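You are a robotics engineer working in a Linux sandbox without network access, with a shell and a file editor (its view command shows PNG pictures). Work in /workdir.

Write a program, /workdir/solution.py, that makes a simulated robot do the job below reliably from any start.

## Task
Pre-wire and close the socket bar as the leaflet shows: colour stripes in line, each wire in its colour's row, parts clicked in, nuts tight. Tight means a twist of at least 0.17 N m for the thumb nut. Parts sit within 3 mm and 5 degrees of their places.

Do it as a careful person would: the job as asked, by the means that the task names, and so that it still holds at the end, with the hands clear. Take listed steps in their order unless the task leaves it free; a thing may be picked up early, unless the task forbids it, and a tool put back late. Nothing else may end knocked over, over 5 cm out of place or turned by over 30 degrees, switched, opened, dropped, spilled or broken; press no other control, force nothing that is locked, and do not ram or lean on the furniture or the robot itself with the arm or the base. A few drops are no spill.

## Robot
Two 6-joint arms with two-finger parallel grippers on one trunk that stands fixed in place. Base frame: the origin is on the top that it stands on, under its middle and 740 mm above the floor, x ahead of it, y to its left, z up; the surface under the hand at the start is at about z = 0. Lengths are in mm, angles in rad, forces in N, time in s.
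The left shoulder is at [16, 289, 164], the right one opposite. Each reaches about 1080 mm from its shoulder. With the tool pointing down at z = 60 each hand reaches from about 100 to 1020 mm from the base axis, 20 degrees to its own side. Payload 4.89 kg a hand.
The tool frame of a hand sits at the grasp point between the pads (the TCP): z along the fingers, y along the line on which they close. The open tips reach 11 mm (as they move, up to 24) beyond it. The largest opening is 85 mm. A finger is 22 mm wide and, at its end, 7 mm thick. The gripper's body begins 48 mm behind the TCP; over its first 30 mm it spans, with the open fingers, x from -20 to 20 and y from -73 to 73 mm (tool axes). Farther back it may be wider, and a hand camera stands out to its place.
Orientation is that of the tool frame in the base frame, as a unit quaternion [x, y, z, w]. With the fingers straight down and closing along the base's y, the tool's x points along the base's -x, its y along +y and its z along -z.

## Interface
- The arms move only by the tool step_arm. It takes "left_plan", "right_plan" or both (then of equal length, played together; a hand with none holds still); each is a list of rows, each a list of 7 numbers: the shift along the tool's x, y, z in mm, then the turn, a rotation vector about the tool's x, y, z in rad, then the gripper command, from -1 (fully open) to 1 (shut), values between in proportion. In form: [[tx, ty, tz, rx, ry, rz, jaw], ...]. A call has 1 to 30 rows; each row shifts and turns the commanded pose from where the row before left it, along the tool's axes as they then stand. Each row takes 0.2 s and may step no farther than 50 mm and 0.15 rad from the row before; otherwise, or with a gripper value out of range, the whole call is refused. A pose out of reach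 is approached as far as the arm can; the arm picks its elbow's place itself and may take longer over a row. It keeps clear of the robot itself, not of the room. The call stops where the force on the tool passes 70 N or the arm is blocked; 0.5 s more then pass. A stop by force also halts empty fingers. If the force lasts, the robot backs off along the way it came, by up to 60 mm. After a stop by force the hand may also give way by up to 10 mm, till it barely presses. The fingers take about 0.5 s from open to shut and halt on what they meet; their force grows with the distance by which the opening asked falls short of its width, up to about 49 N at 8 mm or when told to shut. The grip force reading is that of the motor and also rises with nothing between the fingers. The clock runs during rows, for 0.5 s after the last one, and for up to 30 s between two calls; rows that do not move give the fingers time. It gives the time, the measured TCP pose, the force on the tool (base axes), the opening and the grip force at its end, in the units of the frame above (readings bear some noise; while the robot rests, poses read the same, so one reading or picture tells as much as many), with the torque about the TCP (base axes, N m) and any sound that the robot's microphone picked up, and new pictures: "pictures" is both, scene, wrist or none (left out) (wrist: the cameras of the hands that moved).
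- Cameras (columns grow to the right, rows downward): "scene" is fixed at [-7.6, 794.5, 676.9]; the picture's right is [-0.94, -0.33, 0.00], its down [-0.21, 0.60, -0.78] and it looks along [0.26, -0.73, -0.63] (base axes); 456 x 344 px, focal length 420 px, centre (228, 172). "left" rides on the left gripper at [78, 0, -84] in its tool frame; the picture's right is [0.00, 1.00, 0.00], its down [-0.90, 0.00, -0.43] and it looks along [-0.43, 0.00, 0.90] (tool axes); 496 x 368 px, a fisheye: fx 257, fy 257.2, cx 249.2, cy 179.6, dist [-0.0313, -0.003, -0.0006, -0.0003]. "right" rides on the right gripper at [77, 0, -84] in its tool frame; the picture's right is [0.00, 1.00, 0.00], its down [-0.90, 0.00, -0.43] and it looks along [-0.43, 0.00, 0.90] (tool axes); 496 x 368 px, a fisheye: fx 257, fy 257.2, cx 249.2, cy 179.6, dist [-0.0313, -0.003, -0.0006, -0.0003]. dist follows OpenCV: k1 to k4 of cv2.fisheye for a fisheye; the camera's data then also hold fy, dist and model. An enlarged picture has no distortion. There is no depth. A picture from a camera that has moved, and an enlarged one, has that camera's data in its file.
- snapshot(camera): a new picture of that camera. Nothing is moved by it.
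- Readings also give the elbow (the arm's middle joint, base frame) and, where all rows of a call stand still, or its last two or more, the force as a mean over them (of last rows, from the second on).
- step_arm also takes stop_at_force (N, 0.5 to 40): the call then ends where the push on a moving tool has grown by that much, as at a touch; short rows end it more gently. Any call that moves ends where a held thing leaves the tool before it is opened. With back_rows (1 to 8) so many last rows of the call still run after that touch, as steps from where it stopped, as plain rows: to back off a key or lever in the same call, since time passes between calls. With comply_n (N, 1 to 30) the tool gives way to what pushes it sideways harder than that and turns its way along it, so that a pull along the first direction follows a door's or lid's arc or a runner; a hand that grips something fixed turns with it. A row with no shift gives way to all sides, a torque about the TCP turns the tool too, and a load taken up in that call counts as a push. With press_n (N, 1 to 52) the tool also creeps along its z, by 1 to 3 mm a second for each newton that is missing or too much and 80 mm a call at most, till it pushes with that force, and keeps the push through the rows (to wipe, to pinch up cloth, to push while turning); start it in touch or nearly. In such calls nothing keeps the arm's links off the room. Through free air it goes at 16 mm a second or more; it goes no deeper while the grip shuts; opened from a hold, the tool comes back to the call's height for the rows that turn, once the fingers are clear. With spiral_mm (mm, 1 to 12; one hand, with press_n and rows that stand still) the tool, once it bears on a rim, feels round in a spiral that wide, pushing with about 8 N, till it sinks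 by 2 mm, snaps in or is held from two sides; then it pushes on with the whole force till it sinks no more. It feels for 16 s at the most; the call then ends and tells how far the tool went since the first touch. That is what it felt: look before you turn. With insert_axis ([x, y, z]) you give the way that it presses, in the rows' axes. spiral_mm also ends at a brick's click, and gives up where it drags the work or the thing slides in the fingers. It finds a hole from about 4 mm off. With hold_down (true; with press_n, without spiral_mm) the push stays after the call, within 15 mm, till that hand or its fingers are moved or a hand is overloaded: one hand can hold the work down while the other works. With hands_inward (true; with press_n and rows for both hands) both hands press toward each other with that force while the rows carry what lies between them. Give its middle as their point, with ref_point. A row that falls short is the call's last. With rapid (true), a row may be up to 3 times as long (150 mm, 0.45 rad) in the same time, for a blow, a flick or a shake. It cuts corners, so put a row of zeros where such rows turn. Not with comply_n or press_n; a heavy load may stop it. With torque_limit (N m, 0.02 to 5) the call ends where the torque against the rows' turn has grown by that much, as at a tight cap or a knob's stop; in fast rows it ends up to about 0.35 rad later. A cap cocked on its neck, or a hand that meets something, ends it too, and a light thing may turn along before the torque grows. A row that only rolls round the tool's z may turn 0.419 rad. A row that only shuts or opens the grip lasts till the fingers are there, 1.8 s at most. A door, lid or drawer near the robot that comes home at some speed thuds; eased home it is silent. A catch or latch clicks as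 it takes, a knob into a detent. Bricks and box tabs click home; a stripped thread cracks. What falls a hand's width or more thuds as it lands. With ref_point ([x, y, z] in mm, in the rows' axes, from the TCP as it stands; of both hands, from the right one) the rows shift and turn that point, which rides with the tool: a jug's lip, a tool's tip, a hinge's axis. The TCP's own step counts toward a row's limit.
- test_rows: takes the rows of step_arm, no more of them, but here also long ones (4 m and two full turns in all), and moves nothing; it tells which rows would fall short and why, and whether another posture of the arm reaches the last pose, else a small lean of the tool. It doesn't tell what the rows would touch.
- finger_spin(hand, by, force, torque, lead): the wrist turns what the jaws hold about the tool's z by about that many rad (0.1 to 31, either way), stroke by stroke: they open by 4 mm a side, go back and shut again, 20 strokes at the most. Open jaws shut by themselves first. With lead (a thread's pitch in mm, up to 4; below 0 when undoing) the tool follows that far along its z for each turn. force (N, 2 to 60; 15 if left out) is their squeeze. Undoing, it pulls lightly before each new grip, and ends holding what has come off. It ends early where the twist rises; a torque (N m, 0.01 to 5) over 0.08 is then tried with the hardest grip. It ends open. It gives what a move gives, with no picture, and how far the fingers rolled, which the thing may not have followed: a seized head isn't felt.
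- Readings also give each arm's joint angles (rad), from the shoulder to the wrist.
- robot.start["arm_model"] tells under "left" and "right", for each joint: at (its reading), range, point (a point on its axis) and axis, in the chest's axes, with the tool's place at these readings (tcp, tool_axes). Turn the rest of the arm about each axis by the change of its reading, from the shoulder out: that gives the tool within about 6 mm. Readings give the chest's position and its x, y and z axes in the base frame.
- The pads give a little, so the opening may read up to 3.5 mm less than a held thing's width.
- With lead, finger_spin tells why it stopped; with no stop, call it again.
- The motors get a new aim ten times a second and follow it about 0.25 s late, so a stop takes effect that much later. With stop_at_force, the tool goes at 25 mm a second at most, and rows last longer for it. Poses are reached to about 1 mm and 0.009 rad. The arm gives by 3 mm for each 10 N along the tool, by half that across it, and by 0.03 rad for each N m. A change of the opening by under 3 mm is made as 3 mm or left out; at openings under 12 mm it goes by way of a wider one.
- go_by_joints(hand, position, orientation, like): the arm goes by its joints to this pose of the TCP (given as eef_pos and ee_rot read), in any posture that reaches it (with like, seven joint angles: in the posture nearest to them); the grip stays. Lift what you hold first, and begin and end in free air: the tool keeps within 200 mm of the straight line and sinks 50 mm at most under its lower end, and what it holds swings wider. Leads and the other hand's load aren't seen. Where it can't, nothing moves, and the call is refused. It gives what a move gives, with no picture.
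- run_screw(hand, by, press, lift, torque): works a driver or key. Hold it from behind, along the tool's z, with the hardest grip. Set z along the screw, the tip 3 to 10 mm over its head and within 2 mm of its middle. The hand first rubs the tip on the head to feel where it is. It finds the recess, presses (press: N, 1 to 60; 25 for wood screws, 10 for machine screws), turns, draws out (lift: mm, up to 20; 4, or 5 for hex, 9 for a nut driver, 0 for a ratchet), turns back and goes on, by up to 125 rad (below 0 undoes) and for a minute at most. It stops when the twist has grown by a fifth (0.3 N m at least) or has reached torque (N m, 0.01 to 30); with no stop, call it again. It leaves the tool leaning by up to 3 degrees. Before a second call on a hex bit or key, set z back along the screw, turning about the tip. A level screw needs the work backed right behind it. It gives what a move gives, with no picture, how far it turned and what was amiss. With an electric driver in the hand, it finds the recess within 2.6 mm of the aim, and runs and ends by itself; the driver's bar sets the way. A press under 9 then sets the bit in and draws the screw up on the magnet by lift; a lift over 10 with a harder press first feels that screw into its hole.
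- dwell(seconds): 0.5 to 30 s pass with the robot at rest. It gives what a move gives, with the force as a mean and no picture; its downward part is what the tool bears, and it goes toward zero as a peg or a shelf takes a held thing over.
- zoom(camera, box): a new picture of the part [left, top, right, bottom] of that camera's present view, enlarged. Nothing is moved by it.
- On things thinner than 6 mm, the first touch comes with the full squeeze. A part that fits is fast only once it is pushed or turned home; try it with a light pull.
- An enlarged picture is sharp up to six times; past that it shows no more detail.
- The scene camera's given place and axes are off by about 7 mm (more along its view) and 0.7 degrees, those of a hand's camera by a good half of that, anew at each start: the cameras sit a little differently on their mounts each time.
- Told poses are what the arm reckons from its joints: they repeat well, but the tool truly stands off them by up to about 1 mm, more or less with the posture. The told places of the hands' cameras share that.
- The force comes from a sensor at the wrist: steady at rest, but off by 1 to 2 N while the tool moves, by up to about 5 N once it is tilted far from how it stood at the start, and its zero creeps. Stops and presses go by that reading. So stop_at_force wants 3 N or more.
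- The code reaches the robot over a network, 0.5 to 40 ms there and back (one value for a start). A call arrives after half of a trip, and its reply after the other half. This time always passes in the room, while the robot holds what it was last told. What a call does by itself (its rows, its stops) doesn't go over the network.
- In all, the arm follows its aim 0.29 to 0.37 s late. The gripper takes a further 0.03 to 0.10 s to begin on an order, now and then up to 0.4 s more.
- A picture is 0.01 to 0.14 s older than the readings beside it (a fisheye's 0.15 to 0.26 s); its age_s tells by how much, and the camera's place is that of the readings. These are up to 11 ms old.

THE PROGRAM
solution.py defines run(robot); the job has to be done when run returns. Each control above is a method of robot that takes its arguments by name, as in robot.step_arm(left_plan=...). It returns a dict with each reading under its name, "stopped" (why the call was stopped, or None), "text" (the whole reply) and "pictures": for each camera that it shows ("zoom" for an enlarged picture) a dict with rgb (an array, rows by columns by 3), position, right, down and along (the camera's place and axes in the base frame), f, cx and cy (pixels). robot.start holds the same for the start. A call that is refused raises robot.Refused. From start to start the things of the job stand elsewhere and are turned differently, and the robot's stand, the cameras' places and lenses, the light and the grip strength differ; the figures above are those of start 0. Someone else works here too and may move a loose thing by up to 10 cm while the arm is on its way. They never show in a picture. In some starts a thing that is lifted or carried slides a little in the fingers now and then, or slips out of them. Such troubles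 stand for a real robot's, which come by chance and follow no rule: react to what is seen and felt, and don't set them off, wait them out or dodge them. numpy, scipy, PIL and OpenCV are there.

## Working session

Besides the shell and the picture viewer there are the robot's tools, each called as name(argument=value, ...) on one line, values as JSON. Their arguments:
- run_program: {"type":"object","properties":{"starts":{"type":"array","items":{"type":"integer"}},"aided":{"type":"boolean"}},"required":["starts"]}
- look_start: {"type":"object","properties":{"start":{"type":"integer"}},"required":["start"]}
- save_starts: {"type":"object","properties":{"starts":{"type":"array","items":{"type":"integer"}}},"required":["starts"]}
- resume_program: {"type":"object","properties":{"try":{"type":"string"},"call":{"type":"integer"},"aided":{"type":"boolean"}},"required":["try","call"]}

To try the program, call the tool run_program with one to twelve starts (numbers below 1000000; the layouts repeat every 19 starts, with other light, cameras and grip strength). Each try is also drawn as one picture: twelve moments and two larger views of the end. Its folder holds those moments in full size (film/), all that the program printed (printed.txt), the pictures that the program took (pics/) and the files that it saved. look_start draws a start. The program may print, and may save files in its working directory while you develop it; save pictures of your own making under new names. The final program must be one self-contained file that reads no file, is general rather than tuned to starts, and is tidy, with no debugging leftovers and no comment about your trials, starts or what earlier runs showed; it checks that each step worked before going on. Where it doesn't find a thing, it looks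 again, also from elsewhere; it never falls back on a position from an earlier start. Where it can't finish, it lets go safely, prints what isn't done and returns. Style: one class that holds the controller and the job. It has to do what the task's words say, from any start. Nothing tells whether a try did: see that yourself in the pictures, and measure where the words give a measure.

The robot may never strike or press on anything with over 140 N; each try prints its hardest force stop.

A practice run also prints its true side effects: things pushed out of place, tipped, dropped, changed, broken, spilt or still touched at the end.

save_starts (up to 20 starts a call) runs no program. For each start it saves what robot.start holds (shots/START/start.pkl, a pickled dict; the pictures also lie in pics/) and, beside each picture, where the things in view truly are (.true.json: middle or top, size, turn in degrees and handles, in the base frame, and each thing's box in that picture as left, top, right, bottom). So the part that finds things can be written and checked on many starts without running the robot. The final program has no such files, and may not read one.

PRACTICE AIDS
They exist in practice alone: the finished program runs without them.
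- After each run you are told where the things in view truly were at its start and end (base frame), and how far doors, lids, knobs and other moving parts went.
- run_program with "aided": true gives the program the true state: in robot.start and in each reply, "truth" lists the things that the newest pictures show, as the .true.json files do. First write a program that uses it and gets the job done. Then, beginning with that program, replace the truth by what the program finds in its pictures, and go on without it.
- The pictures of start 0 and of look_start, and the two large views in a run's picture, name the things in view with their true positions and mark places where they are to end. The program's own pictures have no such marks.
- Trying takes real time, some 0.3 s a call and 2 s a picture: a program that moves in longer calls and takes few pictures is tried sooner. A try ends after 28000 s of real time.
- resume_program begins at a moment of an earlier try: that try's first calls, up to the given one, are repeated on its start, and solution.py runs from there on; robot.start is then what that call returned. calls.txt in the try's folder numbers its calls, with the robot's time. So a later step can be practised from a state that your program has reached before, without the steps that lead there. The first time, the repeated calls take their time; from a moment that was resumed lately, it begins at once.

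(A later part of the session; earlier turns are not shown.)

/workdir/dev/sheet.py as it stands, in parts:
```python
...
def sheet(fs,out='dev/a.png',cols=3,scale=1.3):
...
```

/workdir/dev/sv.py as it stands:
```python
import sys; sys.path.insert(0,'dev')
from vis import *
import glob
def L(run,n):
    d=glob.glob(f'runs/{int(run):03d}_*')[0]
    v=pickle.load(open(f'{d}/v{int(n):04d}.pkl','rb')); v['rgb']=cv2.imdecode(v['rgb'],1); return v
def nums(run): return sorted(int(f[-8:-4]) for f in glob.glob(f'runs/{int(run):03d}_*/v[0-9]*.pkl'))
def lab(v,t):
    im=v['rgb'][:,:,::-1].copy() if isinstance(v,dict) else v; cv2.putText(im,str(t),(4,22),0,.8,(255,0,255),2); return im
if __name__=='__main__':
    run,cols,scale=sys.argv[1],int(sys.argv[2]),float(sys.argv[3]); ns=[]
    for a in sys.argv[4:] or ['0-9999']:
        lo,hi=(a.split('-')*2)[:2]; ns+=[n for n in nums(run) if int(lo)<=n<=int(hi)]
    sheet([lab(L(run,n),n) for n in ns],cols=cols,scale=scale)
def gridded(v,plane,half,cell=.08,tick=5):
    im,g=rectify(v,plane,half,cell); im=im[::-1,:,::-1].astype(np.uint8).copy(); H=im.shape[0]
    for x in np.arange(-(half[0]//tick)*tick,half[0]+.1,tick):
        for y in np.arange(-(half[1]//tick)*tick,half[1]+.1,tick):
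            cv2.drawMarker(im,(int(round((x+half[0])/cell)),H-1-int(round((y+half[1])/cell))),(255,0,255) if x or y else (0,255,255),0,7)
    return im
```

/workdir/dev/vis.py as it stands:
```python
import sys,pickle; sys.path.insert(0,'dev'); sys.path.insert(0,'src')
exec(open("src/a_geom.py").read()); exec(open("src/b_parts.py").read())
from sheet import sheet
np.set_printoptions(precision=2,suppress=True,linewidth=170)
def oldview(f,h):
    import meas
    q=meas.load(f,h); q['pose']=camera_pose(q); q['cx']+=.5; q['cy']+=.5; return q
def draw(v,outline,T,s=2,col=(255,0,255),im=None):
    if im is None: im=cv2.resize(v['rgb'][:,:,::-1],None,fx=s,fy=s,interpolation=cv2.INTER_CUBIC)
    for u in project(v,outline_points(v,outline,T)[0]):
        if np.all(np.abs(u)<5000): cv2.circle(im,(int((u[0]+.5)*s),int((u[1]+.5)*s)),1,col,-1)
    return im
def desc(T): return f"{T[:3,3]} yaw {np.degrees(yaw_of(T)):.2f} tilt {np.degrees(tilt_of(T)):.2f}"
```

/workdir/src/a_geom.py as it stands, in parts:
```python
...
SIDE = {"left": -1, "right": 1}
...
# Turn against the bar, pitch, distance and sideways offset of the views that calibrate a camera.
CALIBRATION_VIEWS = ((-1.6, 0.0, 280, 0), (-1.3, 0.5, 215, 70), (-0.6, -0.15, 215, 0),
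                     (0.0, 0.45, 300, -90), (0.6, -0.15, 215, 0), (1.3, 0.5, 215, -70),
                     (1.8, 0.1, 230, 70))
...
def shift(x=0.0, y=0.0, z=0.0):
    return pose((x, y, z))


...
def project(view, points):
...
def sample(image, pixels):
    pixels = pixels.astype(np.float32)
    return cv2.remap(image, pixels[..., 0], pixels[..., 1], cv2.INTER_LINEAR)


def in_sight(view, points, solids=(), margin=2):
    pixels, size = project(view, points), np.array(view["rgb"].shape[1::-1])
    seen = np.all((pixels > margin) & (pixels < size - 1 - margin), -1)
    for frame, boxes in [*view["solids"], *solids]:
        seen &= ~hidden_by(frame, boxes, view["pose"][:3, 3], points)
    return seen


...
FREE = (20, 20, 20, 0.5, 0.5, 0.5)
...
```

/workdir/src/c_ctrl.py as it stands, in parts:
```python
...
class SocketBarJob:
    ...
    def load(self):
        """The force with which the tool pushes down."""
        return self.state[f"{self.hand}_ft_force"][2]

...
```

run_program(starts=[20,21,24,25,30,31,32,34,35])

```text
start 20: the program ran to its end; ended at 103 s after 47 calls; force stops 0; side effects: none; picture: runs/025_start20/film.png
truly, at the start (base frame, mm): back cover middle [440.0, -110.0, 28.0], turned -89.0 degrees; switch module middle [230.0, 13.0, 21.0], turned -180.0 degrees; socket module middle [248.0, 172.0, 21.0], turned -72.0 degrees; socket module middle [141.0, 270.0, 13.0], turned -42.0 degrees; socket module middle [346.0, 49.0, 21.0], turned -171.0 degrees; green link wire middle [280.0, -332.0, 24.0], turned -90.0 degrees; green link wire middle [280.0, -386.0, 24.0], turned -90.0 degrees; green link wire middle [280.0, -440.0, 24.0], turned -90.0 degrees; blue link wire middle [325.0, -332.0, 24.0], turned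 -90.0 degrees; blue link wire middle [325.0, -386.0, 24.0], turned -90.0 degrees; blue link wire middle [325.0, -440.0, 24.0], turned -90.0 degrees; red link wire middle [235.0, -332.0, 24.0], turned -90.0 degrees; red link wire middle [235.0, -386.0, 24.0], turned -90.0 degrees; red link wire middle [235.0, -440.0, 24.0], turned -90.0 degrees; red tail wire middle [233.0, -480.0, 45.0], turned -90.0 degrees; green tail wire middle [278.0, -480.0, 45.0], turned -90.0 degrees
truly, at the end (base frame, mm): back cover middle [440.0, -110.0, 28.0], turned -89.0 degrees; switch module middle [230.0, 13.0, 21.0], turned -180.0 degrees; socket module middle [248.0, 172.0, 21.0], turned -72.0 degrees; socket module middle [141.0, 270.0, 13.0], turned -42.0 degrees; socket module middle [346.0, 49.0, 21.0], turned -171.0 degrees; green link wire middle [280.0, -332.0, 24.0], turned -90.0 degrees; green link wire middle [280.0, -386.0, 24.0], turned -90.0 degrees; green link wire middle [280.0, -440.0, 24.0], turned -90.0 degrees; blue link wire middle [325.0, -332.0, 24.0], turned -90.0 degrees; blue link wire middle [325.0, -386.0, 24.0], turned -90.0 degrees; blue link wire middle [325.0, -440.0, 24.0], turned -90.0 degrees; red link wire middle [235.0, -332.0, 24.0], turned -90.0 degrees; red link wire middle [235.0, -386.0, 24.0], turned -90.0 degrees; red link wire middle [235.0, -440.0, 24.0], turned -90.0 degrees; green tail wire middle [278.0, -480.0, 45.0], turned -90.0 degrees; blue tail wire middle [323.0, -480.0, 45.0], turned -90.0 degrees

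start 21: the program ran to its end; ended at 95 s after 45 calls; force stops 0; side effects: none; picture: runs/025_start21/film.png
truly, at the start (base frame, mm): back cover middle [390.0, 40.0, 28.0], turned -89.0 degrees; switch module middle [257.0, 221.0, 21.0], turned 0.0 degrees; socket module middle [179.0, 34.0, 21.0], turned -161.0 degrees; socket module middle [184.0, 409.0, 19.0], turned 13.0 degrees; socket module middle [270.0, 342.0, 21.0], turned 55.0 degrees; green link wire middle [231.0, -182.0, 24.0], turned -90.0 degrees; green link wire middle [231.0, -236.0, 24.0], turned -90.0 degrees; green link wire middle [231.0, -290.0, 24.0], turned -90.0 degrees; blue link wire middle [276.0, -182.0, 24.0], turned -90.0 degrees; blue link wire middle [276.0, -236.0, 24.0], turned -90.0 degrees; blue link wire middle [276.0, -290.0, 24.0], turned -90.0 degrees; red link wire middle [186.0, -182.0, 24.0], turned -90.0 degrees; red link wire middle [186.0, -236.0, 24.0], turned -90.0 degrees; red link wire middle [186.0, -290.0, 24.0], turned -90.0 degrees; red tail wire middle [183.0, -330.0, 45.0], turned -90.0 degrees; green tail wire middle [228.0, -331.0, 45.0], turned -90.0 degrees
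truly, at the end (base frame, mm): back cover middle [390.0, 40.0, 28.0], turned -89.0 degrees; switch module middle [257.0, 221.0, 21.0], turned 0.0 degrees; socket module middle [179.0, 34.0, 21.0], turned -161.0 degrees; socket module middle [184.0, 409.0, 19.0], turned 13.0 degrees; socket module middle [270.0, 342.0, 21.0], turned 55.0 degrees; green link wire middle [231.0, -182.0, 24.0], turned -90.0 degrees; green link wire middle [231.0, -236.0, 24.0], turned -90.0 degrees; green link wire middle [231.0, -290.0, 24.0], turned -90.0 degrees; blue link wire middle [276.0, -182.0, 24.0], turned -90.0 degrees; blue link wire middle [276.0, -236.0, 24.0], turned -90.0 degrees; blue link wire middle [276.0, -290.0, 24.0], turned -90.0 degrees; green tail wire middle [228.0, -331.0, 45.0], turned -90.0 degrees; blue tail wire middle [273.0, -331.0, 45.0], turned -90.0 degrees; cable bush middle [390.0, 235.0, 15.0], turned -90.0 degrees; thumb nut middle [325.0, -86.0, 16.0], turned 78.0 degrees; thumb nut middle [344.0, -342.0, 16.0], turned 141.0 degrees

start 24: the program ran to its end; ended at 97 s after 45 calls; force stops 0; side effects: none; picture: runs/025_start24/film.png
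truly, at the start (base frame, mm): back cover middle [390.0, 140.0, 28.0], turned -89.0 degrees; switch module middle [200.0, 440.0, 21.0], turned -88.0 degrees; socket module middle [211.0, 340.0, 21.0], turned -57.0 degrees; socket module middle [221.0, 516.0, 18.0], turned 60.0 degrees; socket module middle [304.0, 456.0, 21.0], turned 62.0 degrees; green link wire middle [230.0, -82.0, 24.0], turned -90.0 degrees; green link wire middle [230.0, -136.0, 24.0], turned -90.0 degrees; green link wire middle [230.0, -190.0, 24.0], turned -90.0 degrees; blue link wire middle [275.0, -82.0, 24.0], turned -90.0 degrees; blue link wire middle [275.0, -136.0, 24.0], turned -90.0 degrees; blue link wire middle [275.0, -190.0, 24.0], turned -90.0 degrees; red link wire middle [185.0, -82.0, 24.0], turned -90.0 degrees; red link wire middle [185.0, -136.0, 24.0], turned -90.0 degrees; blue tail wire middle [273.0, -230.0, 45.0], turned -90.0 degrees; cable bush middle [386.0, 318.0, 15.0], turned 19.0 degrees; thumb nut middle [411.0, -89.0, 16.0], turned 65.0 degrees
truly, at the end (base frame, mm): back cover middle [390.0, 140.0, 28.0], turned -89.0 degrees; switch module middle [200.0, 440.0, 21.0], turned -88.0 degrees; socket module middle [211.0, 340.0, 21.0], turned -57.0 degrees; socket module middle [221.0, 516.0, 18.0], turned 60.0 degrees; socket module middle [304.0, 456.0, 21.0], turned 62.0 degrees; green link wire middle [230.0, -82.0, 24.0], turned -90.0 degrees; green link wire middle [230.0, -136.0, 24.0], turned -90.0 degrees; green link wire middle [230.0, -190.0, 24.0], turned -90.0 degrees; blue link wire middle [275.0, -82.0, 24.0], turned -90.0 degrees; blue link wire middle [275.0, -136.0, 24.0], turned -90.0 degrees; blue link wire middle [275.0,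 -190.0, 24.0], turned -90.0 degrees; red link wire middle [185.0, -82.0, 24.0], turned -90.0 degrees; red link wire middle [185.0, -136.0, 24.0], turned -90.0 degrees; blue tail wire middle [273.0, -230.0, 45.0], turned -90.0 degrees; cable bush middle [386.0, 318.0, 15.0], turned 19.0 degrees; thumb nut middle [411.0, -89.0, 16.0], turned 65.0 degrees

start 25: the program ran to its end; ended at 96 s after 45 calls; force stops 0; side effects: none; picture: runs/025_start25/film.png
truly, at the start (base frame, mm): back cover middle [409.0, -50.0, 28.0], turned -89.0 degrees; switch module middle [241.0, 464.0, 21.0], turned 105.0 degrees; socket module middle [227.0, 216.0, 21.0], turned -4.0 degrees; socket module middle [273.0, 542.0, 13.0], turned -48.0 degrees; socket module middle [335.0, 355.0, 21.0], turned -86.0 degrees; green link wire middle [280.0, -82.0, 24.0], turned -90.0 degrees; green link wire middle [280.0, -136.0, 24.0], turned -90.0 degrees; green link wire middle [280.0, -190.0, 24.0], turned -90.0 degrees; blue link wire middle [325.0, -82.0, 24.0], turned -90.0 degrees; blue link wire middle [325.0, -136.0, 24.0], turned -90.0 degrees; blue link wire middle [325.0, -190.0, 24.0], turned -90.0 degrees; red link wire middle [235.0, -82.0, 24.0], turned -90.0 degrees; red link wire middle [235.0, -136.0, 24.0], turned -90.0 degrees; red link wire middle [235.0, -190.0, 24.0], turned -90.0 degrees; red tail wire middle [233.0, -230.0, 45.0], turned -90.0 degrees; green tail wire middle [278.0, -230.0, 45.0], turned -90.0 degrees
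truly, at the end (base frame, mm): back cover middle [409.0, -50.0, 28.0], turned -89.0 degrees; switch module middle [241.0, 464.0, 21.0], turned 105.0 degrees; socket module middle [227.0, 216.0, 21.0], turned -4.0 degrees; socket module middle [273.0, 542.0, 13.0], turned -48.0 degrees; socket module middle [335.0, 355.0, 21.0], turned -86.0 degrees; green link wire middle [280.0, -82.0, 24.0], turned -90.0 degrees; green link wire middle [280.0, -136.0, 24.0], turned -90.0 degrees; green link wire middle [280.0, -190.0, 24.0], turned -90.0 degrees; blue link wire middle [325.0, -82.0, 24.0], turned -90.0 degrees; blue link wire middle [325.0, -136.0, 24.0], turned -90.0 degrees; blue link wire middle [325.0, -190.0, 24.0], turned -90.0 degrees; red link wire middle [235.0, -82.0, 24.0], turned -90.0 degrees; red link wire middle [235.0, -136.0, 24.0], turned -90.0 degrees; red link wire middle [235.0, -190.0, 24.0], turned -90.0 degrees; red tail wire middle [233.0, -230.0, 45.0], turned -90.0 degrees; green tail wire middle [278.0, -230.0, 45.0], turned -90.0 degrees

start 30: the program ran to its end; ended at 96 s after 45 calls; force stops 0; side effects: none; picture: runs/025_start30/film.png
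truly, at the start (base frame, mm): back cover middle [440.0, 140.0, 28.0], turned -89.0 degrees; switch module middle [265.0, 477.0, 21.0], turned -113.0 degrees; socket module middle [219.0, 365.0, 21.0], turned 113.0 degrees; socket module middle [340.0, 469.0, 21.0], turned 85.0 degrees; socket module middle [335.0, 355.0, 21.0], turned -86.0 degrees; green link wire middle [280.0, -82.0, 24.0], turned -90.0 degrees; green link wire middle [280.0, -136.0, 24.0], turned -90.0 degrees; green link wire middle [280.0, -190.0, 24.0], turned -90.0 degrees; blue link wire middle [325.0, -82.0, 24.0], turned -90.0 degrees; blue link wire middle [325.0, -136.0, 24.0], turned -90.0 degrees; blue link wire middle [325.0, -190.0, 24.0], turned -90.0 degrees; red link wire middle [235.0, -82.0, 24.0], turned -90.0 degrees; red link wire middle [235.0, -136.0, 24.0], turned -90.0 degrees; red link wire middle [235.0, -190.0, 24.0], turned -90.0 degrees; red tail wire middle [233.0, -230.0, 45.0], turned -90.0 degrees; green tail wire middle [278.0, -230.0, 45.0], turned -90.0 degrees
truly, at the end (base frame, mm): back cover middle [440.0, 140.0, 28.0], turned -89.0 degrees; switch module middle [265.0, 477.0, 21.0], turned -113.0 degrees; socket module middle [219.0, 365.0, 21.0], turned 113.0 degrees; socket module middle [340.0, 469.0, 21.0], turned 85.0 degrees; socket module middle [335.0, 355.0, 21.0], turned -86.0 degrees; green link wire middle [280.0, -82.0, 24.0], turned -90.0 degrees; green link wire middle [280.0, -136.0, 24.0], turned -90.0 degrees; green link wire middle [280.0, -190.0, 24.0], turned -90.0 degrees; blue link wire middle [325.0, -82.0, 24.0], turned -90.0 degrees; blue link wire middle [325.0, -136.0, 24.0], turned -90.0 degrees; blue link wire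 middle [325.0, -190.0, 24.0], turned -90.0 degrees; red link wire middle [235.0, -82.0, 24.0], turned -90.0 degrees; red link wire middle [235.0, -136.0, 24.0], turned -90.0 degrees; red link wire middle [235.0, -190.0, 24.0], turned -90.0 degrees; red tail wire middle [233.0, -230.0, 45.0], turned -90.0 degrees; green tail wire middle [278.0, -230.0, 45.0], turned -90.0 degrees

start 31: the program ran to its end; ended at 95 s after 45 calls; force stops 0; side effects: none; picture: runs/025_start31/film.png
truly, at the start (base frame, mm): back cover middle [440.0, 40.0, 28.0], turned -89.0 degrees; switch module middle [233.0, 371.0, 21.0], turned -2.0 degrees; socket module middle [224.0, 215.0, 21.0], turned -35.0 degrees; socket module middle [298.0, 453.0, 13.0], turned 121.0 degrees; socket module middle [325.0, 303.0, 21.0], turned -37.0 degrees; green link wire middle [280.0, -182.0, 24.0], turned -90.0 degrees; green link wire middle [280.0, -236.0, 24.0], turned -90.0 degrees; green link wire middle [280.0, -290.0, 24.0], turned -90.0 degrees; blue link wire middle [325.0, -182.0, 24.0], turned -90.0 degrees; blue link wire middle [325.0, -236.0, 24.0], turned -90.0 degrees; blue link wire middle [325.0, -290.0, 24.0], turned -90.0 degrees; red link wire middle [235.0, -182.0, 24.0], turned -90.0 degrees; red link wire middle [235.0, -236.0, 24.0], turned -90.0 degrees; red link wire middle [235.0, -290.0, 24.0], turned -90.0 degrees; red tail wire middle [233.0, -330.0, 45.0], turned -90.0 degrees; green tail wire middle [278.0, -330.0, 45.0], turned -90.0 degrees
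truly, at the end (base frame, mm): back cover middle [440.0, 40.0, 28.0], turned -89.0 degrees; switch module middle [233.0, 371.0, 21.0], turned -2.0 degrees; socket module middle [224.0, 215.0, 21.0], turned -35.0 degrees; socket module middle [298.0, 453.0, 13.0], turned 121.0 degrees; socket module middle [325.0, 303.0, 21.0], turned -37.0 degrees; green link wire middle [280.0, -182.0, 24.0], turned -90.0 degrees; green link wire middle [280.0, -236.0, 24.0], turned -90.0 degrees; green link wire middle [280.0, -290.0, 24.0], turned -90.0 degrees; blue link wire middle [325.0, -182.0, 24.0], turned -90.0 degrees; blue link wire middle [325.0, -236.0, 24.0], turned -90.0 degrees; blue link wire middle [325.0, -290.0, 24.0], turned -90.0 degrees; red link wire middle [235.0, -182.0, 24.0], turned -90.0 degrees; red link wire middle [235.0, -236.0, 24.0], turned -90.0 degrees; red link wire middle [235.0, -290.0, 24.0], turned -90.0 degrees; red tail wire middle [233.0, -330.0, 45.0], turned -90.0 degrees; green tail wire middle [278.0, -330.0, 45.0], turned -90.0 degrees

start 32: the program ran to its end; ended at 96 s after 45 calls; force stops 0; side effects: none; picture: runs/025_start32/film.png
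truly, at the start (base frame, mm): back cover middle [413.0, 89.0, 28.0], turned 76.0 degrees; switch module middle [250.0, 440.0, 21.0], turned -88.0 degrees; socket module middle [210.0, 240.0, 21.0], turned 49.0 degrees; socket module middle [259.0, 512.0, 19.0], turned 52.0 degrees; socket module middle [352.0, 555.0, 13.0], turned 106.0 degrees; green link wire middle [280.0, -82.0, 24.0], turned -90.0 degrees; green link wire middle [280.0, -136.0, 24.0], turned -90.0 degrees; green link wire middle [280.0, -190.0, 24.0], turned -90.0 degrees; blue link wire middle [325.0, -82.0, 24.0], turned -90.0 degrees; blue link wire middle [325.0, -136.0, 24.0], turned -90.0 degrees; blue link wire middle [325.0, -190.0, 24.0], turned -90.0 degrees; red link wire middle [235.0, -82.0, 24.0], turned -90.0 degrees; red link wire middle [235.0, -136.0, 24.0], turned -90.0 degrees; red link wire middle [235.0, -190.0, 24.0], turned -90.0 degrees; red tail wire middle [233.0, -230.0, 45.0], turned -90.0 degrees; green tail wire middle [278.0, -230.0, 45.0], turned -90.0 degrees
truly, at the end (base frame, mm): back cover middle [413.0, 89.0, 28.0], turned 76.0 degrees; switch module middle [250.0, 440.0, 21.0], turned -88.0 degrees; socket module middle [210.0, 240.0, 21.0], turned 49.0 degrees; socket module middle [259.0, 512.0, 19.0], turned 52.0 degrees; socket module middle [352.0, 555.0, 13.0], turned 106.0 degrees; green link wire middle [280.0, -82.0, 24.0], turned -90.0 degrees; blue link wire middle [325.0, -82.0, 24.0], turned -90.0 degrees; blue link wire middle [325.0, -136.0, 24.0], turned -90.0 degrees; red link wire middle [235.0, -82.0, 24.0], turned -90.0 degrees; cable bush middle [406.0, 341.0, 15.0], turned 149.0 degrees; thumb nut middle [356.0, -90.0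, 16.0], turned 111.0 degrees; thumb nut middle [436.0, -157.0, 16.0], turned 90.0 degrees; socket bar frame middle [300.0, 120.0, 41.0], turned -90.0 degrees; socket bar board middle [345.0, 120.0, 9.0], turned -90.0 degrees; socket bar leaflet middle [620.0, 148.0, 133.0], turned -90.0 degrees

start 34: the program ran to its end; ended at 98 s after 46 calls; force stops 0; side effects: none; picture: runs/025_start34/film.png
truly, at the start (base frame, mm): back cover middle [440.0, -10.0, 28.0], turned -89.0 degrees; switch module middle [301.0, 209.0, 21.0], turned 165.0 degrees; socket module middle [234.0, 154.0, 21.0], turned 78.0 degrees; socket module middle [221.0, 364.0, 19.0], turned 137.0 degrees; socket module middle [322.0, 400.0, 13.0], turned 131.0 degrees; green link wire middle [280.0, -232.0, 24.0], turned -90.0 degrees; green link wire middle [280.0, -286.0, 24.0], turned -90.0 degrees; green link wire middle [280.0, -340.0, 24.0], turned -90.0 degrees; blue link wire middle [325.0, -232.0, 24.0], turned -90.0 degrees; blue link wire middle [325.0, -286.0, 24.0], turned -90.0 degrees; blue link wire middle [325.0, -340.0, 24.0], turned -90.0 degrees; red link wire middle [235.0, -232.0, 24.0], turned -90.0 degrees; red link wire middle [235.0, -286.0, 24.0], turned -90.0 degrees; red link wire middle [235.0, -340.0, 24.0], turned -90.0 degrees; red tail wire middle [233.0, -380.0, 45.0], turned -90.0 degrees; green tail wire middle [278.0, -380.0, 45.0], turned -90.0 degrees
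truly, at the end (base frame, mm): back cover middle [440.0, -10.0, 28.0], turned -89.0 degrees; switch module middle [301.0, 209.0, 21.0], turned 165.0 degrees; socket module middle [234.0, 154.0, 21.0], turned 78.0 degrees; socket module middle [221.0, 364.0, 19.0], turned 137.0 degrees; socket module middle [322.0, 400.0, 13.0], turned 131.0 degrees; green link wire middle [280.0, -232.0, 24.0], turned -90.0 degrees; green link wire middle [280.0, -286.0, 24.0], turned -90.0 degrees; green link wire middle [280.0, -340.0, 24.0], turned -90.0 degrees; blue link wire middle [325.0, -232.0, 24.0], turned -90.0 degrees; blue link wire middle [325.0, -286.0, 24.0], turned -90.0 degrees; blue link wire middle [325.0, -340.0, 24.0], turned -90.0 degrees; red link wire middle [235.0, -232.0, 24.0], turned -90.0 degrees; red link wire middle [235.0, -286.0, 24.0], turned -90.0 degrees; red link wire middle [235.0, -340.0, 24.0], turned -90.0 degrees; red tail wire middle [233.0, -380.0, 45.0], turned -90.0 degrees; green tail wire middle [278.0, -380.0, 45.0], turned -90.0 degrees

start 35: the program ran to its end; ended at 95 s after 46 calls; force stops 0; side effects: none; picture: runs/025_start35/film.png
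truly, at the start (base frame, mm): back cover middle [440.0, -10.0, 28.0], turned -89.0 degrees; switch module middle [216.0, 267.0, 21.0], turned -24.0 degrees; socket module middle [202.0, 133.0, 21.0], turned -83.0 degrees; socket module middle [343.0, 203.0, 21.0], turned -34.0 degrees; socket module middle [276.0, 378.0, 16.0], turned 22.0 degrees; green link wire middle [280.0, -232.0, 24.0], turned -90.0 degrees; green link wire middle [280.0, -286.0, 24.0], turned -90.0 degrees; green link wire middle [280.0, -340.0, 24.0], turned -90.0 degrees; blue link wire middle [325.0, -232.0, 24.0], turned -90.0 degrees; blue link wire middle [325.0, -286.0, 24.0], turned -90.0 degrees; blue link wire middle [325.0, -340.0, 24.0], turned -90.0 degrees; red link wire middle [235.0, -232.0, 24.0], turned -90.0 degrees; red link wire middle [235.0, -286.0, 24.0], turned -90.0 degrees; red link wire middle [235.0, -340.0, 24.0], turned -90.0 degrees; red tail wire middle [233.0, -380.0, 45.0], turned -90.0 degrees; green tail wire middle [278.0, -380.0, 45.0], turned -90.0 degrees
truly, at the end (base frame, mm): back cover middle [440.0, -10.0, 28.0], turned -89.0 degrees; switch module middle [216.0, 267.0, 21.0], turned -24.0 degrees; socket module middle [202.0, 133.0, 21.0], turned -83.0 degrees; socket module middle [343.0, 203.0, 21.0], turned -34.0 degrees; socket module middle [276.0, 378.0, 16.0], turned 22.0 degrees; green link wire middle [280.0, -232.0, 24.0], turned -90.0 degrees; green link wire middle [280.0, -286.0, 24.0], turned -90.0 degrees; green link wire middle [280.0, -340.0, 24.0], turned -90.0 degrees; blue link wire middle [325.0, -232.0, 24.0], turned -90.0 degrees; blue link wire middle [325.0, -286.0, 24.0], turned -90.0 degrees; blue link wire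 middle [325.0, -340.0, 24.0], turned -90.0 degrees; red link wire middle [235.0, -232.0, 24.0], turned -90.0 degrees; red link wire middle [235.0, -286.0, 24.0], turned -90.0 degrees; red link wire middle [235.0, -340.0, 24.0], turned -90.0 degrees; green tail wire middle [278.0, -380.0, 45.0], turned -90.0 degrees; blue tail wire middle [323.0, -380.0, 45.0], turned -90.0 degrees
```

```bash
cd /workdir && grep -h -A3 "cal \|Traceback" runs/025_*/log.txt | grep "cal\|Error" | cut -c1-150; python3 - <<'EOF'
s=open('dev/sv.py').read()
s=s.replace("""    d=glob.glob(f'runs/{int(run):03d}_*')[0]
""","    d=rd(run)\n").replace("glob.glob(f'runs/{int(run):03d}_*/v[0-9]*.pkl')","glob.glob(rd(run)+'/v[0-9]*.pkl')")
s=s.replace("def L(run,n):","""def rd(run):
    a=str(run).split('.'); return sorted(glob.glob(f'runs/{int(a[0]):03d}_start'+(a[1] if len(a)>1 else '*')))[0]
def L(run,n):""")
open('dev/sv.py','w').write(s)
EOF
cat > dev/x.py <<'EOF'
import sys; sys.path.insert(0,'dev')
from sv import *
ims=[]
for st in (20,21,25,31,34,35):
    r=f'25.{st}'; ims+=[lab(L(r,n),f'{st} {n}') for n in nums(r)[-4:-1]]
sheet(ims,cols=6,scale=.66)
EOF
python3 dev/x.py
```

```text
   cal left 5 [ 0.82 -1.98  5.18 -0.18  0.04  0.09] 0.06 [ 300.55 -130.61   21.02] r[0. 0.] yaw 90.09
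   cal right 5 [-3.05  0.96  2.75 -0.49 -0.11  0.32] 0.08 [ 300.28 -130.16   20.54] r[0. 0.] yaw 89.91
   cal left 6 [-3.75  5.13  1.97 -0.21 -0.3   0.04] 0.09 [249.6   19.24  21.7 ] r[-0. -0.] yaw 89.89
   cal right 5 [-2.23  2.08 -5.17  0.41 -0.12 -0.02] 0.07 [250.58  19.42  22.02] r[-0. -0.] yaw 89.95
   cal left 6 [-1.13  3.77  2.2  -0.   -0.07 -0.45] 0.07 [250.12 119.41  20.64] r[-0. -0.] yaw 90.00
   cal right 5 [-2.35  1.37  2.67 -0.07  0.01  0.07] 0.04 [250.3  119.4   21.02] r[-0. -0.] yaw 90.11
   cal left 6 [-0.25  1.9  -6.28  0.07  0.17 -0.16] 0.08 [299.52 119.89  21.34] r[ 0. -0.] yaw 89.88
   cal right 5 [ 6.59 -0.82 -0.17  0.47 -0.23  0.28] 0.09 [299.83 119.94  21.92] r[ 0. -0.] yaw 89.98
   cal left 6 [-3.33  0.51  9.73 -0.04  0.27  0.22] 0.07 [300.59 119.52  21.13] r[0. 0.] yaw 90.01
   cal right 5 [-1.68  0.46  4.66  0.12  0.67 -0.23] 0.09 [300.29 119.81  22.09] r[0. 0.] yaw 90.05
   cal left 6 [-3.38 -2.16  2.17  0.36 -0.1  -0.14] 0.06 [299.86  20.17  20.99] r[ 0. -0.] yaw 90.04
   cal right 5 [ 0.83  0.51 -4.45  0.07  0.17  0.16] 0.04 [300.57  19.6   20.62] r[ 0. -0.] yaw 89.85
   cal left 6 [-3.89  0.07 -0.49 -0.02  0.09  0.09] 0.07 [299.81 119.84  21.31] r[ 0. -0.] yaw 90.06
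   cal right 5 [-2.21 -1.16 -5.65  0.09  0.3  -0.09] 0.07 [300.34 119.36  20.47] r[ 0. -0.] yaw 90.00
   cal left 5 [ 4.39  0.96  0.71  0.33 -0.28 -0.2 ] 0.07 [299.66 -30.46  22.11] r[ 0. -0.] yaw 89.84
   cal right 5 [ 0.41 -0.77 -7.3  -0.59  0.13  0.31] 0.1 [299.95 -30.44  21.26] r[ 0. -0.] yaw 90.00
   cal left 5 [-1.34 -2.02  4.93 -0.16  0.03 -0.45] 0.08 [300.3  -30.22  20.52] r[ 0. -0.] yaw 90.00
   cal right 5 [-3.49  1.34  0.2  -0.03  0.    0.14] 0.07 [300.51 -29.82  21.42] r[ 0. -0.] yaw 90.17
```

View /workdir/dev/a.png

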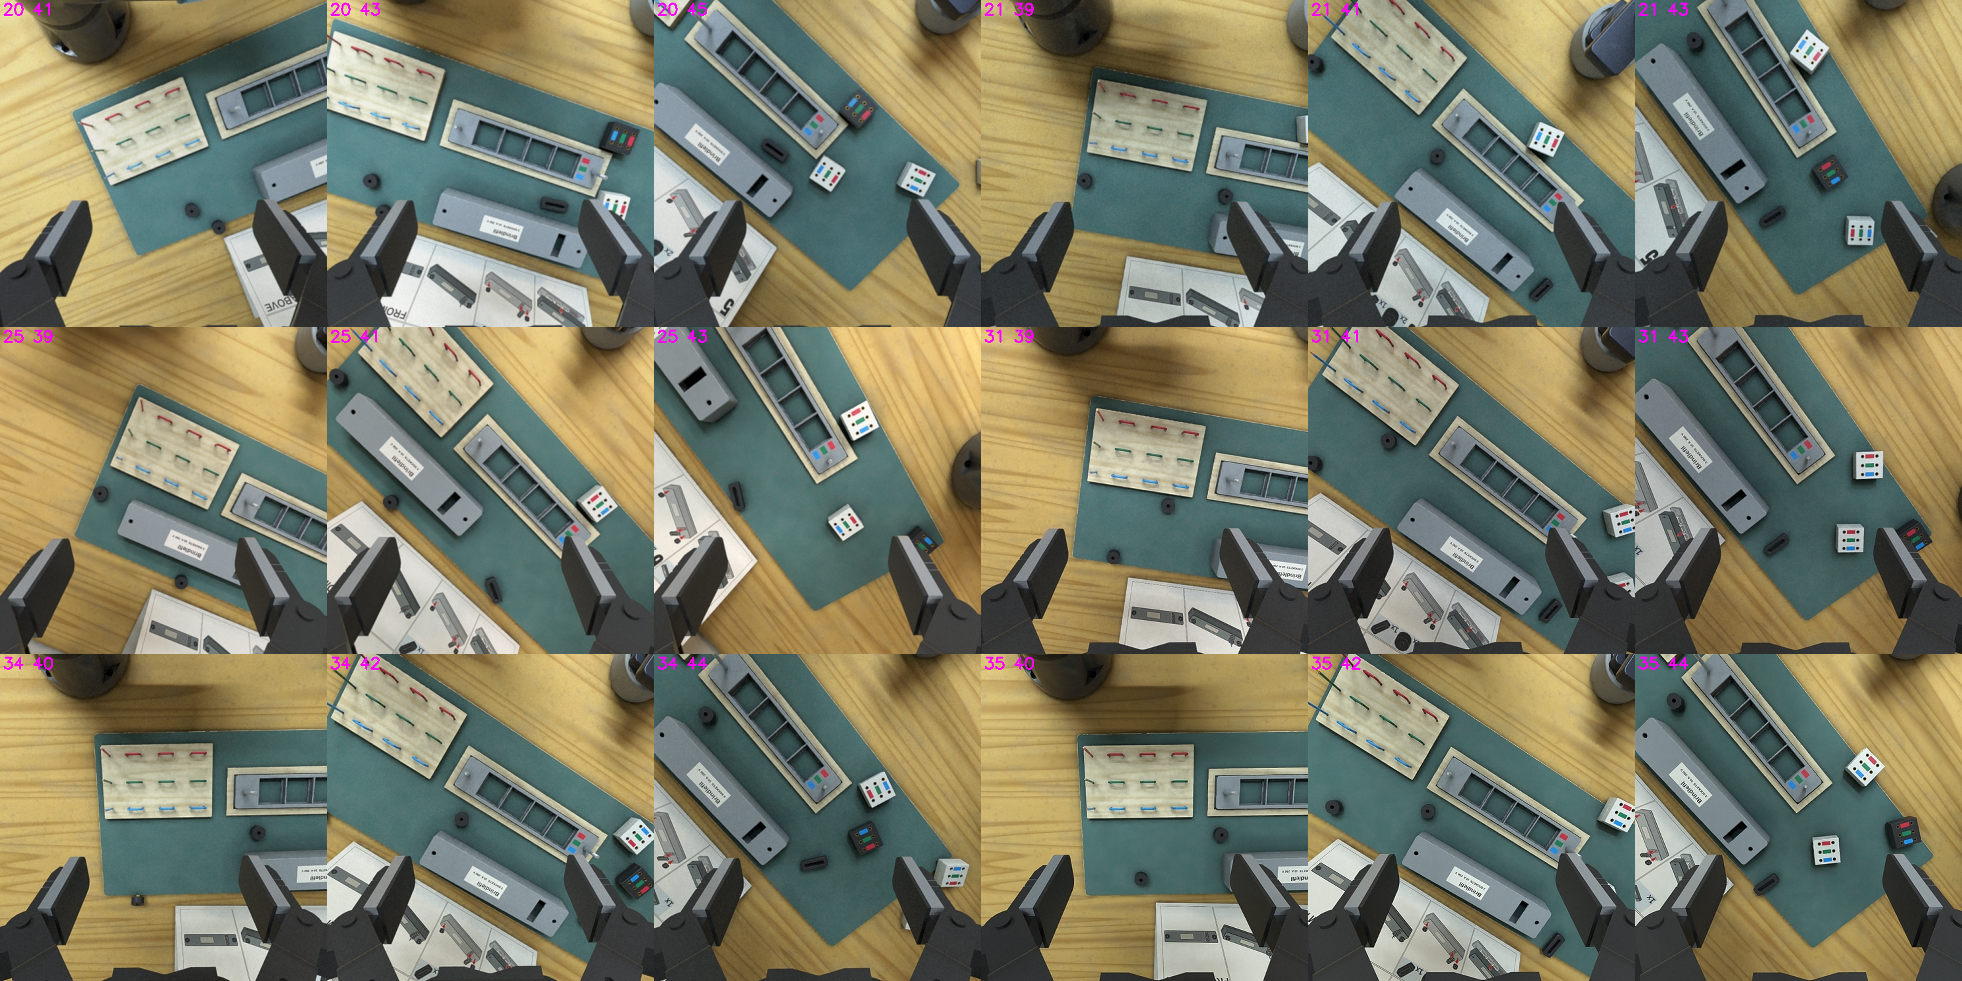

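```bash
cd /workdir && cat > dev/x.py <<'EOF'
import sys; sys.path.insert(0,'dev')
from sv import *
ims=[]
def crop(r,n,x,y,h=24):
    v=L(r,n); im=v['rgb'][max(0,y-h):y+h,max(0,x-h):x+h,::-1]; return lab(cv2.resize(im,(248,248),interpolation=cv2.INTER_CUBIC),f'{r} {n}')
ims+=[crop('25.34',40,208,372),crop('24',43,258,420),crop('24',45,120,287),crop('25.20',41,331,344),crop('25.25',39,274,385),crop('25.31',39,200,347),crop('25.25',43,125,258,40)]
r='25.20'
ims+=[cv2.resize(lab(L(r,n),n),(248,248)) for n in nums(r)[1:8]]
r='25.25'
ims+=[cv2.resize(lab(L(r,n),n),(248,248)) for n in nums(r)[9:16]]
sheet(ims,cols=7,scale=1)
EOF
python3 dev/x.py; python3 - <<'EOF'
import json,glob
seen=set()
for f in sorted(glob.glob('/workdir/shots/*/pics/*.true.json')):
    i=int(f.split('/')[3])%19
    for t in json.load(open(f))['things']:
        if 'nut' in t['name'] or 'bush' in t['name']:
            k=(i,t['name'],tuple(t['centre']),t['tilt'],tuple(t['foot_top_z']))
            seen.add(k)
for k in sorted(seen): print(k)
EOF
```

```text
(5, 'cable bush', (386.0, 318.0, 15.0), 0, (8.0, 21.0))
(5, 'thumb nut', (341.0, -209.0, 16.0), 0, (8.0, 23.0))
(5, 'thumb nut', (411.0, -89.0, 16.0), 0, (8.0, 23.0))
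(8, 'cable bush', (360.0, 225.0, 15.0), 0, (8.0, 21.0))
(8, 'thumb nut', (313.0, -84.0, 16.0), 0, (8.0, 23.0))
(8, 'thumb nut', (408.0, -208.0, 16.0), 0, (8.0, 23.0))
```

View /workdir/dev/a.png

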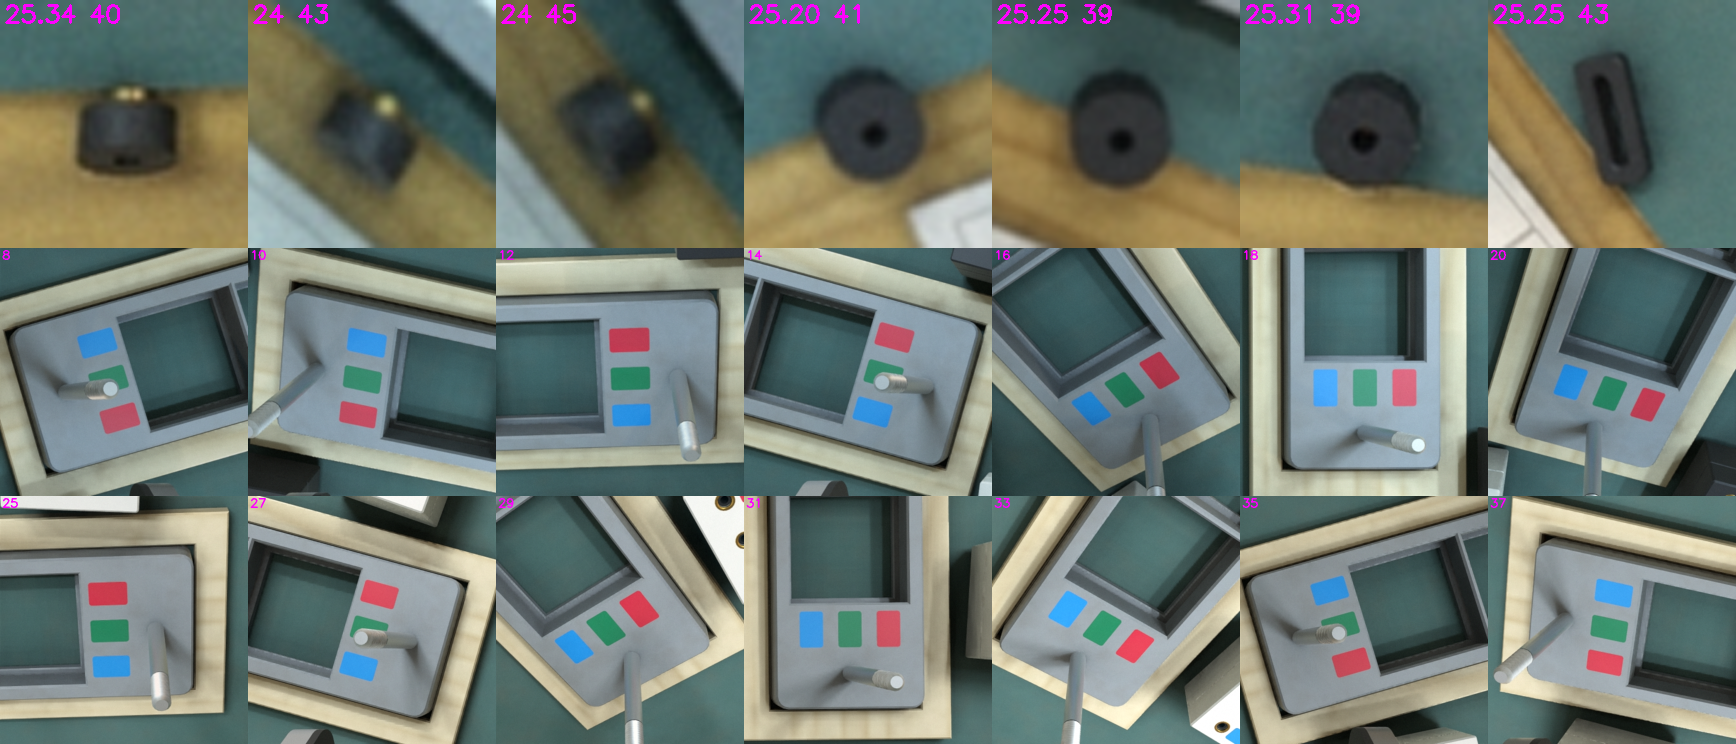

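```bash
cd /workdir
sed -i 's/(-1.3, 0.5, 215, 70)/(-1.3, 0.5, 215, -70)/; s/(1.3, 0.5, 215, -70)/(1.3, 0.5, 215, 70)/' src/a_geom.py
cat > dev/x.py <<'EOF'
import sys; sys.path.insert(0,'dev')
from sv import *
T={'25.21':dict(cover=(390,-30,49),label=(372,40,49),bush=(384,235,21),nut=(318,-86,23),nut2=(351,-342,23),wood=(120,-150,0),rack=(210,-210,18)),
'25.24':dict(cover=(390,70,49),bush=(384,324,21),nut=(404,-89,23),nut2=(348,-209,23),wood=(120,-50,0),rack=(210,-110,18)),
'25.32':dict(cover=(425,150,49),bush=(409,346,21),nut=(349,-90,23),nut2=(443,-157,23),wood=(160,-50,0),rack=(260,-110,18)),
'25.20':dict(cover=(440,-180,49),wood=(160,-150,0)),'25.25':dict(cover=(409,-120,49),wood=(160,-150,0)),'25.34':dict(cover=(440,-80,49),wood=(160,-150,0)),'25.35':dict(cover=(440,-80,49),wood=(160,-150,0)),'25.30':dict(cover=(440,70,49),wood=(160,-150,0)),'25.31':dict(cover=(440,-30,49),wood=(160,-150,0))}
M=np.array([[1/3,1/3,1/3],[-.5,1,-.5],[1,0,-1]])
for r,D in T.items():
  for n in [nums(r)[0]]+nums(r)[-4:-1]:
    v=L(r,n); lg=np.log(cv2.blur(v['rgb'].astype(np.float32),(3,3))+8); f=lg@M.T
    m=(f[...,1]>.1)&(f[...,2]<-.1); mat=np.median(f[m],0)
    s=f'{r} {n:2d} mat{mat} '
    for k,p in D.items():
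        p=np.array([p],float)
        if in_sight(v,p)[0] and k not in('label','rack'): s+=f'{k[:4]}{sample(f.astype(np.float32),project(v,p[None]))[0,0]-mat} '
    if n in (nums(r)[0],nums(r)[-3]) or 'nut' in D: print(s.replace(' 0.',' .').replace('-0.','-.'))
v=L('25.34',40); v2=L('25.34',42)
sheet([gridded(v,v['bar']@shift(-200,-40,-2.5),(230,200),.5,20),gridded(v2,v2['bar']@shift(0,-100,-20),(230,200),.5,20)],cols=2,scale=1)
EOF
python3 dev/x.py
```

```text
25.21  5 mat[ 4.62  .18 -.39] cove[ .42 -.14  .17] bush[-.66 -.11  .14] 
25.21 39 mat[ 4.59  .18 -.38] nut[-.52 -.16  .18] nut2[-.45 -.17  .21] wood[ .29 -.    .95] 
25.21 41 mat[ 4.61  .18 -.37] cove[ .41 -.14  .18] nut[-.45 -.13  .23] nut2[-.47 -.15  .23] wood[ .42 -.    .92] 
25.21 43 mat[ 4.5   .17 -.37] cove[ .41 -.15  .18] bush[-1.2  -.08  .11] nut[-.47 -.16  .2 ] 
25.24  5 mat[ 4.39  .18 -.32] cove[ .42 -.13  .17] bush[-1.35 -.18  .25] nut[-.67 -.2   .21] wood[ .51 -.02  .89] 
25.24 39 mat[ 4.55  .19 -.25] nut[-.55 -.15  .21] nut2[-.5  -.15  .2 ] wood[ .41 -.    .94] 
25.24 41 mat[ 4.48  .19 -.24] cove[ .39 -.15  .16] nut[-.54 -.15  .22] nut2[-.46 -.16  .21] wood[ .57 -.    .91] 
25.24 43 mat[ 4.29  .19 -.23] cove[ .3  -.14  .21] bush[-1.25 -.17  .22] 
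25.32  5 mat[ 4.58  .15 -.29] cove[ .44 -.14  .19] bush[-.68 -.07  .05] nut[-.5  -.15  .21] wood[ .33 -.    .98] 
25.32 39 mat[ 4.62  .16 -.38] nut[-.51 -.17  .2 ] nut2[-.56 -.16  .22] wood[ .41 -.02  .93] 
25.32 41 mat[ 4.65  .16 -.37] cove[ .5  -.14  .18] nut[-.47 -.16  .2 ] nut2[-.49 -.16  .22] wood[ .52 -.02  .91] 
25.32 43 mat[ 4.48  .16 -.37] cove[ .47 -.14  .17] bush[-.79 -.05  .03] 
25.20  6 mat[ 4.67  .18 -.39] wood[ .45 -.02  .91] 
25.20 43 mat[ 4.72  .17 -.38] cove[ .39 -.15  .21] wood[ .16 -.02  .96] 
25.25  5 mat[ 4.67  .18 -.32] wood[ .47 -.01  .91] 
25.25 41 mat[ 4.64  .16 -.27] cove[ .4  -.15  .2 ] 
25.34  5 mat[ 4.57  .18 -.38] wood[ .5  -.    .92] 
25.34 42 mat[ 4.62  .17 -.31] cove[ .39 -.14  .19] wood[ .31 -.    .96] 
25.35  5 mat[ 4.63  .17 -.36] wood[ .46 -.01  .93] 
25.35 42 mat[ 4.59  .18 -.32] cove[ .39 -.15  .18] wood[0.26 .   .99] 
25.30  5 mat[ 4.57  .17 -.29] cove[ .43 -.14  .17] wood[ .43 -.    .93] 
25.30 41 mat[ 4.63  .16 -.26] cove[ .45 -.14  .15] 
25.31  5 mat[ 4.63  .17 -.43] wood[ .46 -.01  .91] 
25.31 41 mat[ 4.52  .16 -.31] cove[ .42 -.14  .18] wood[ .35 -.01  .94] 
```

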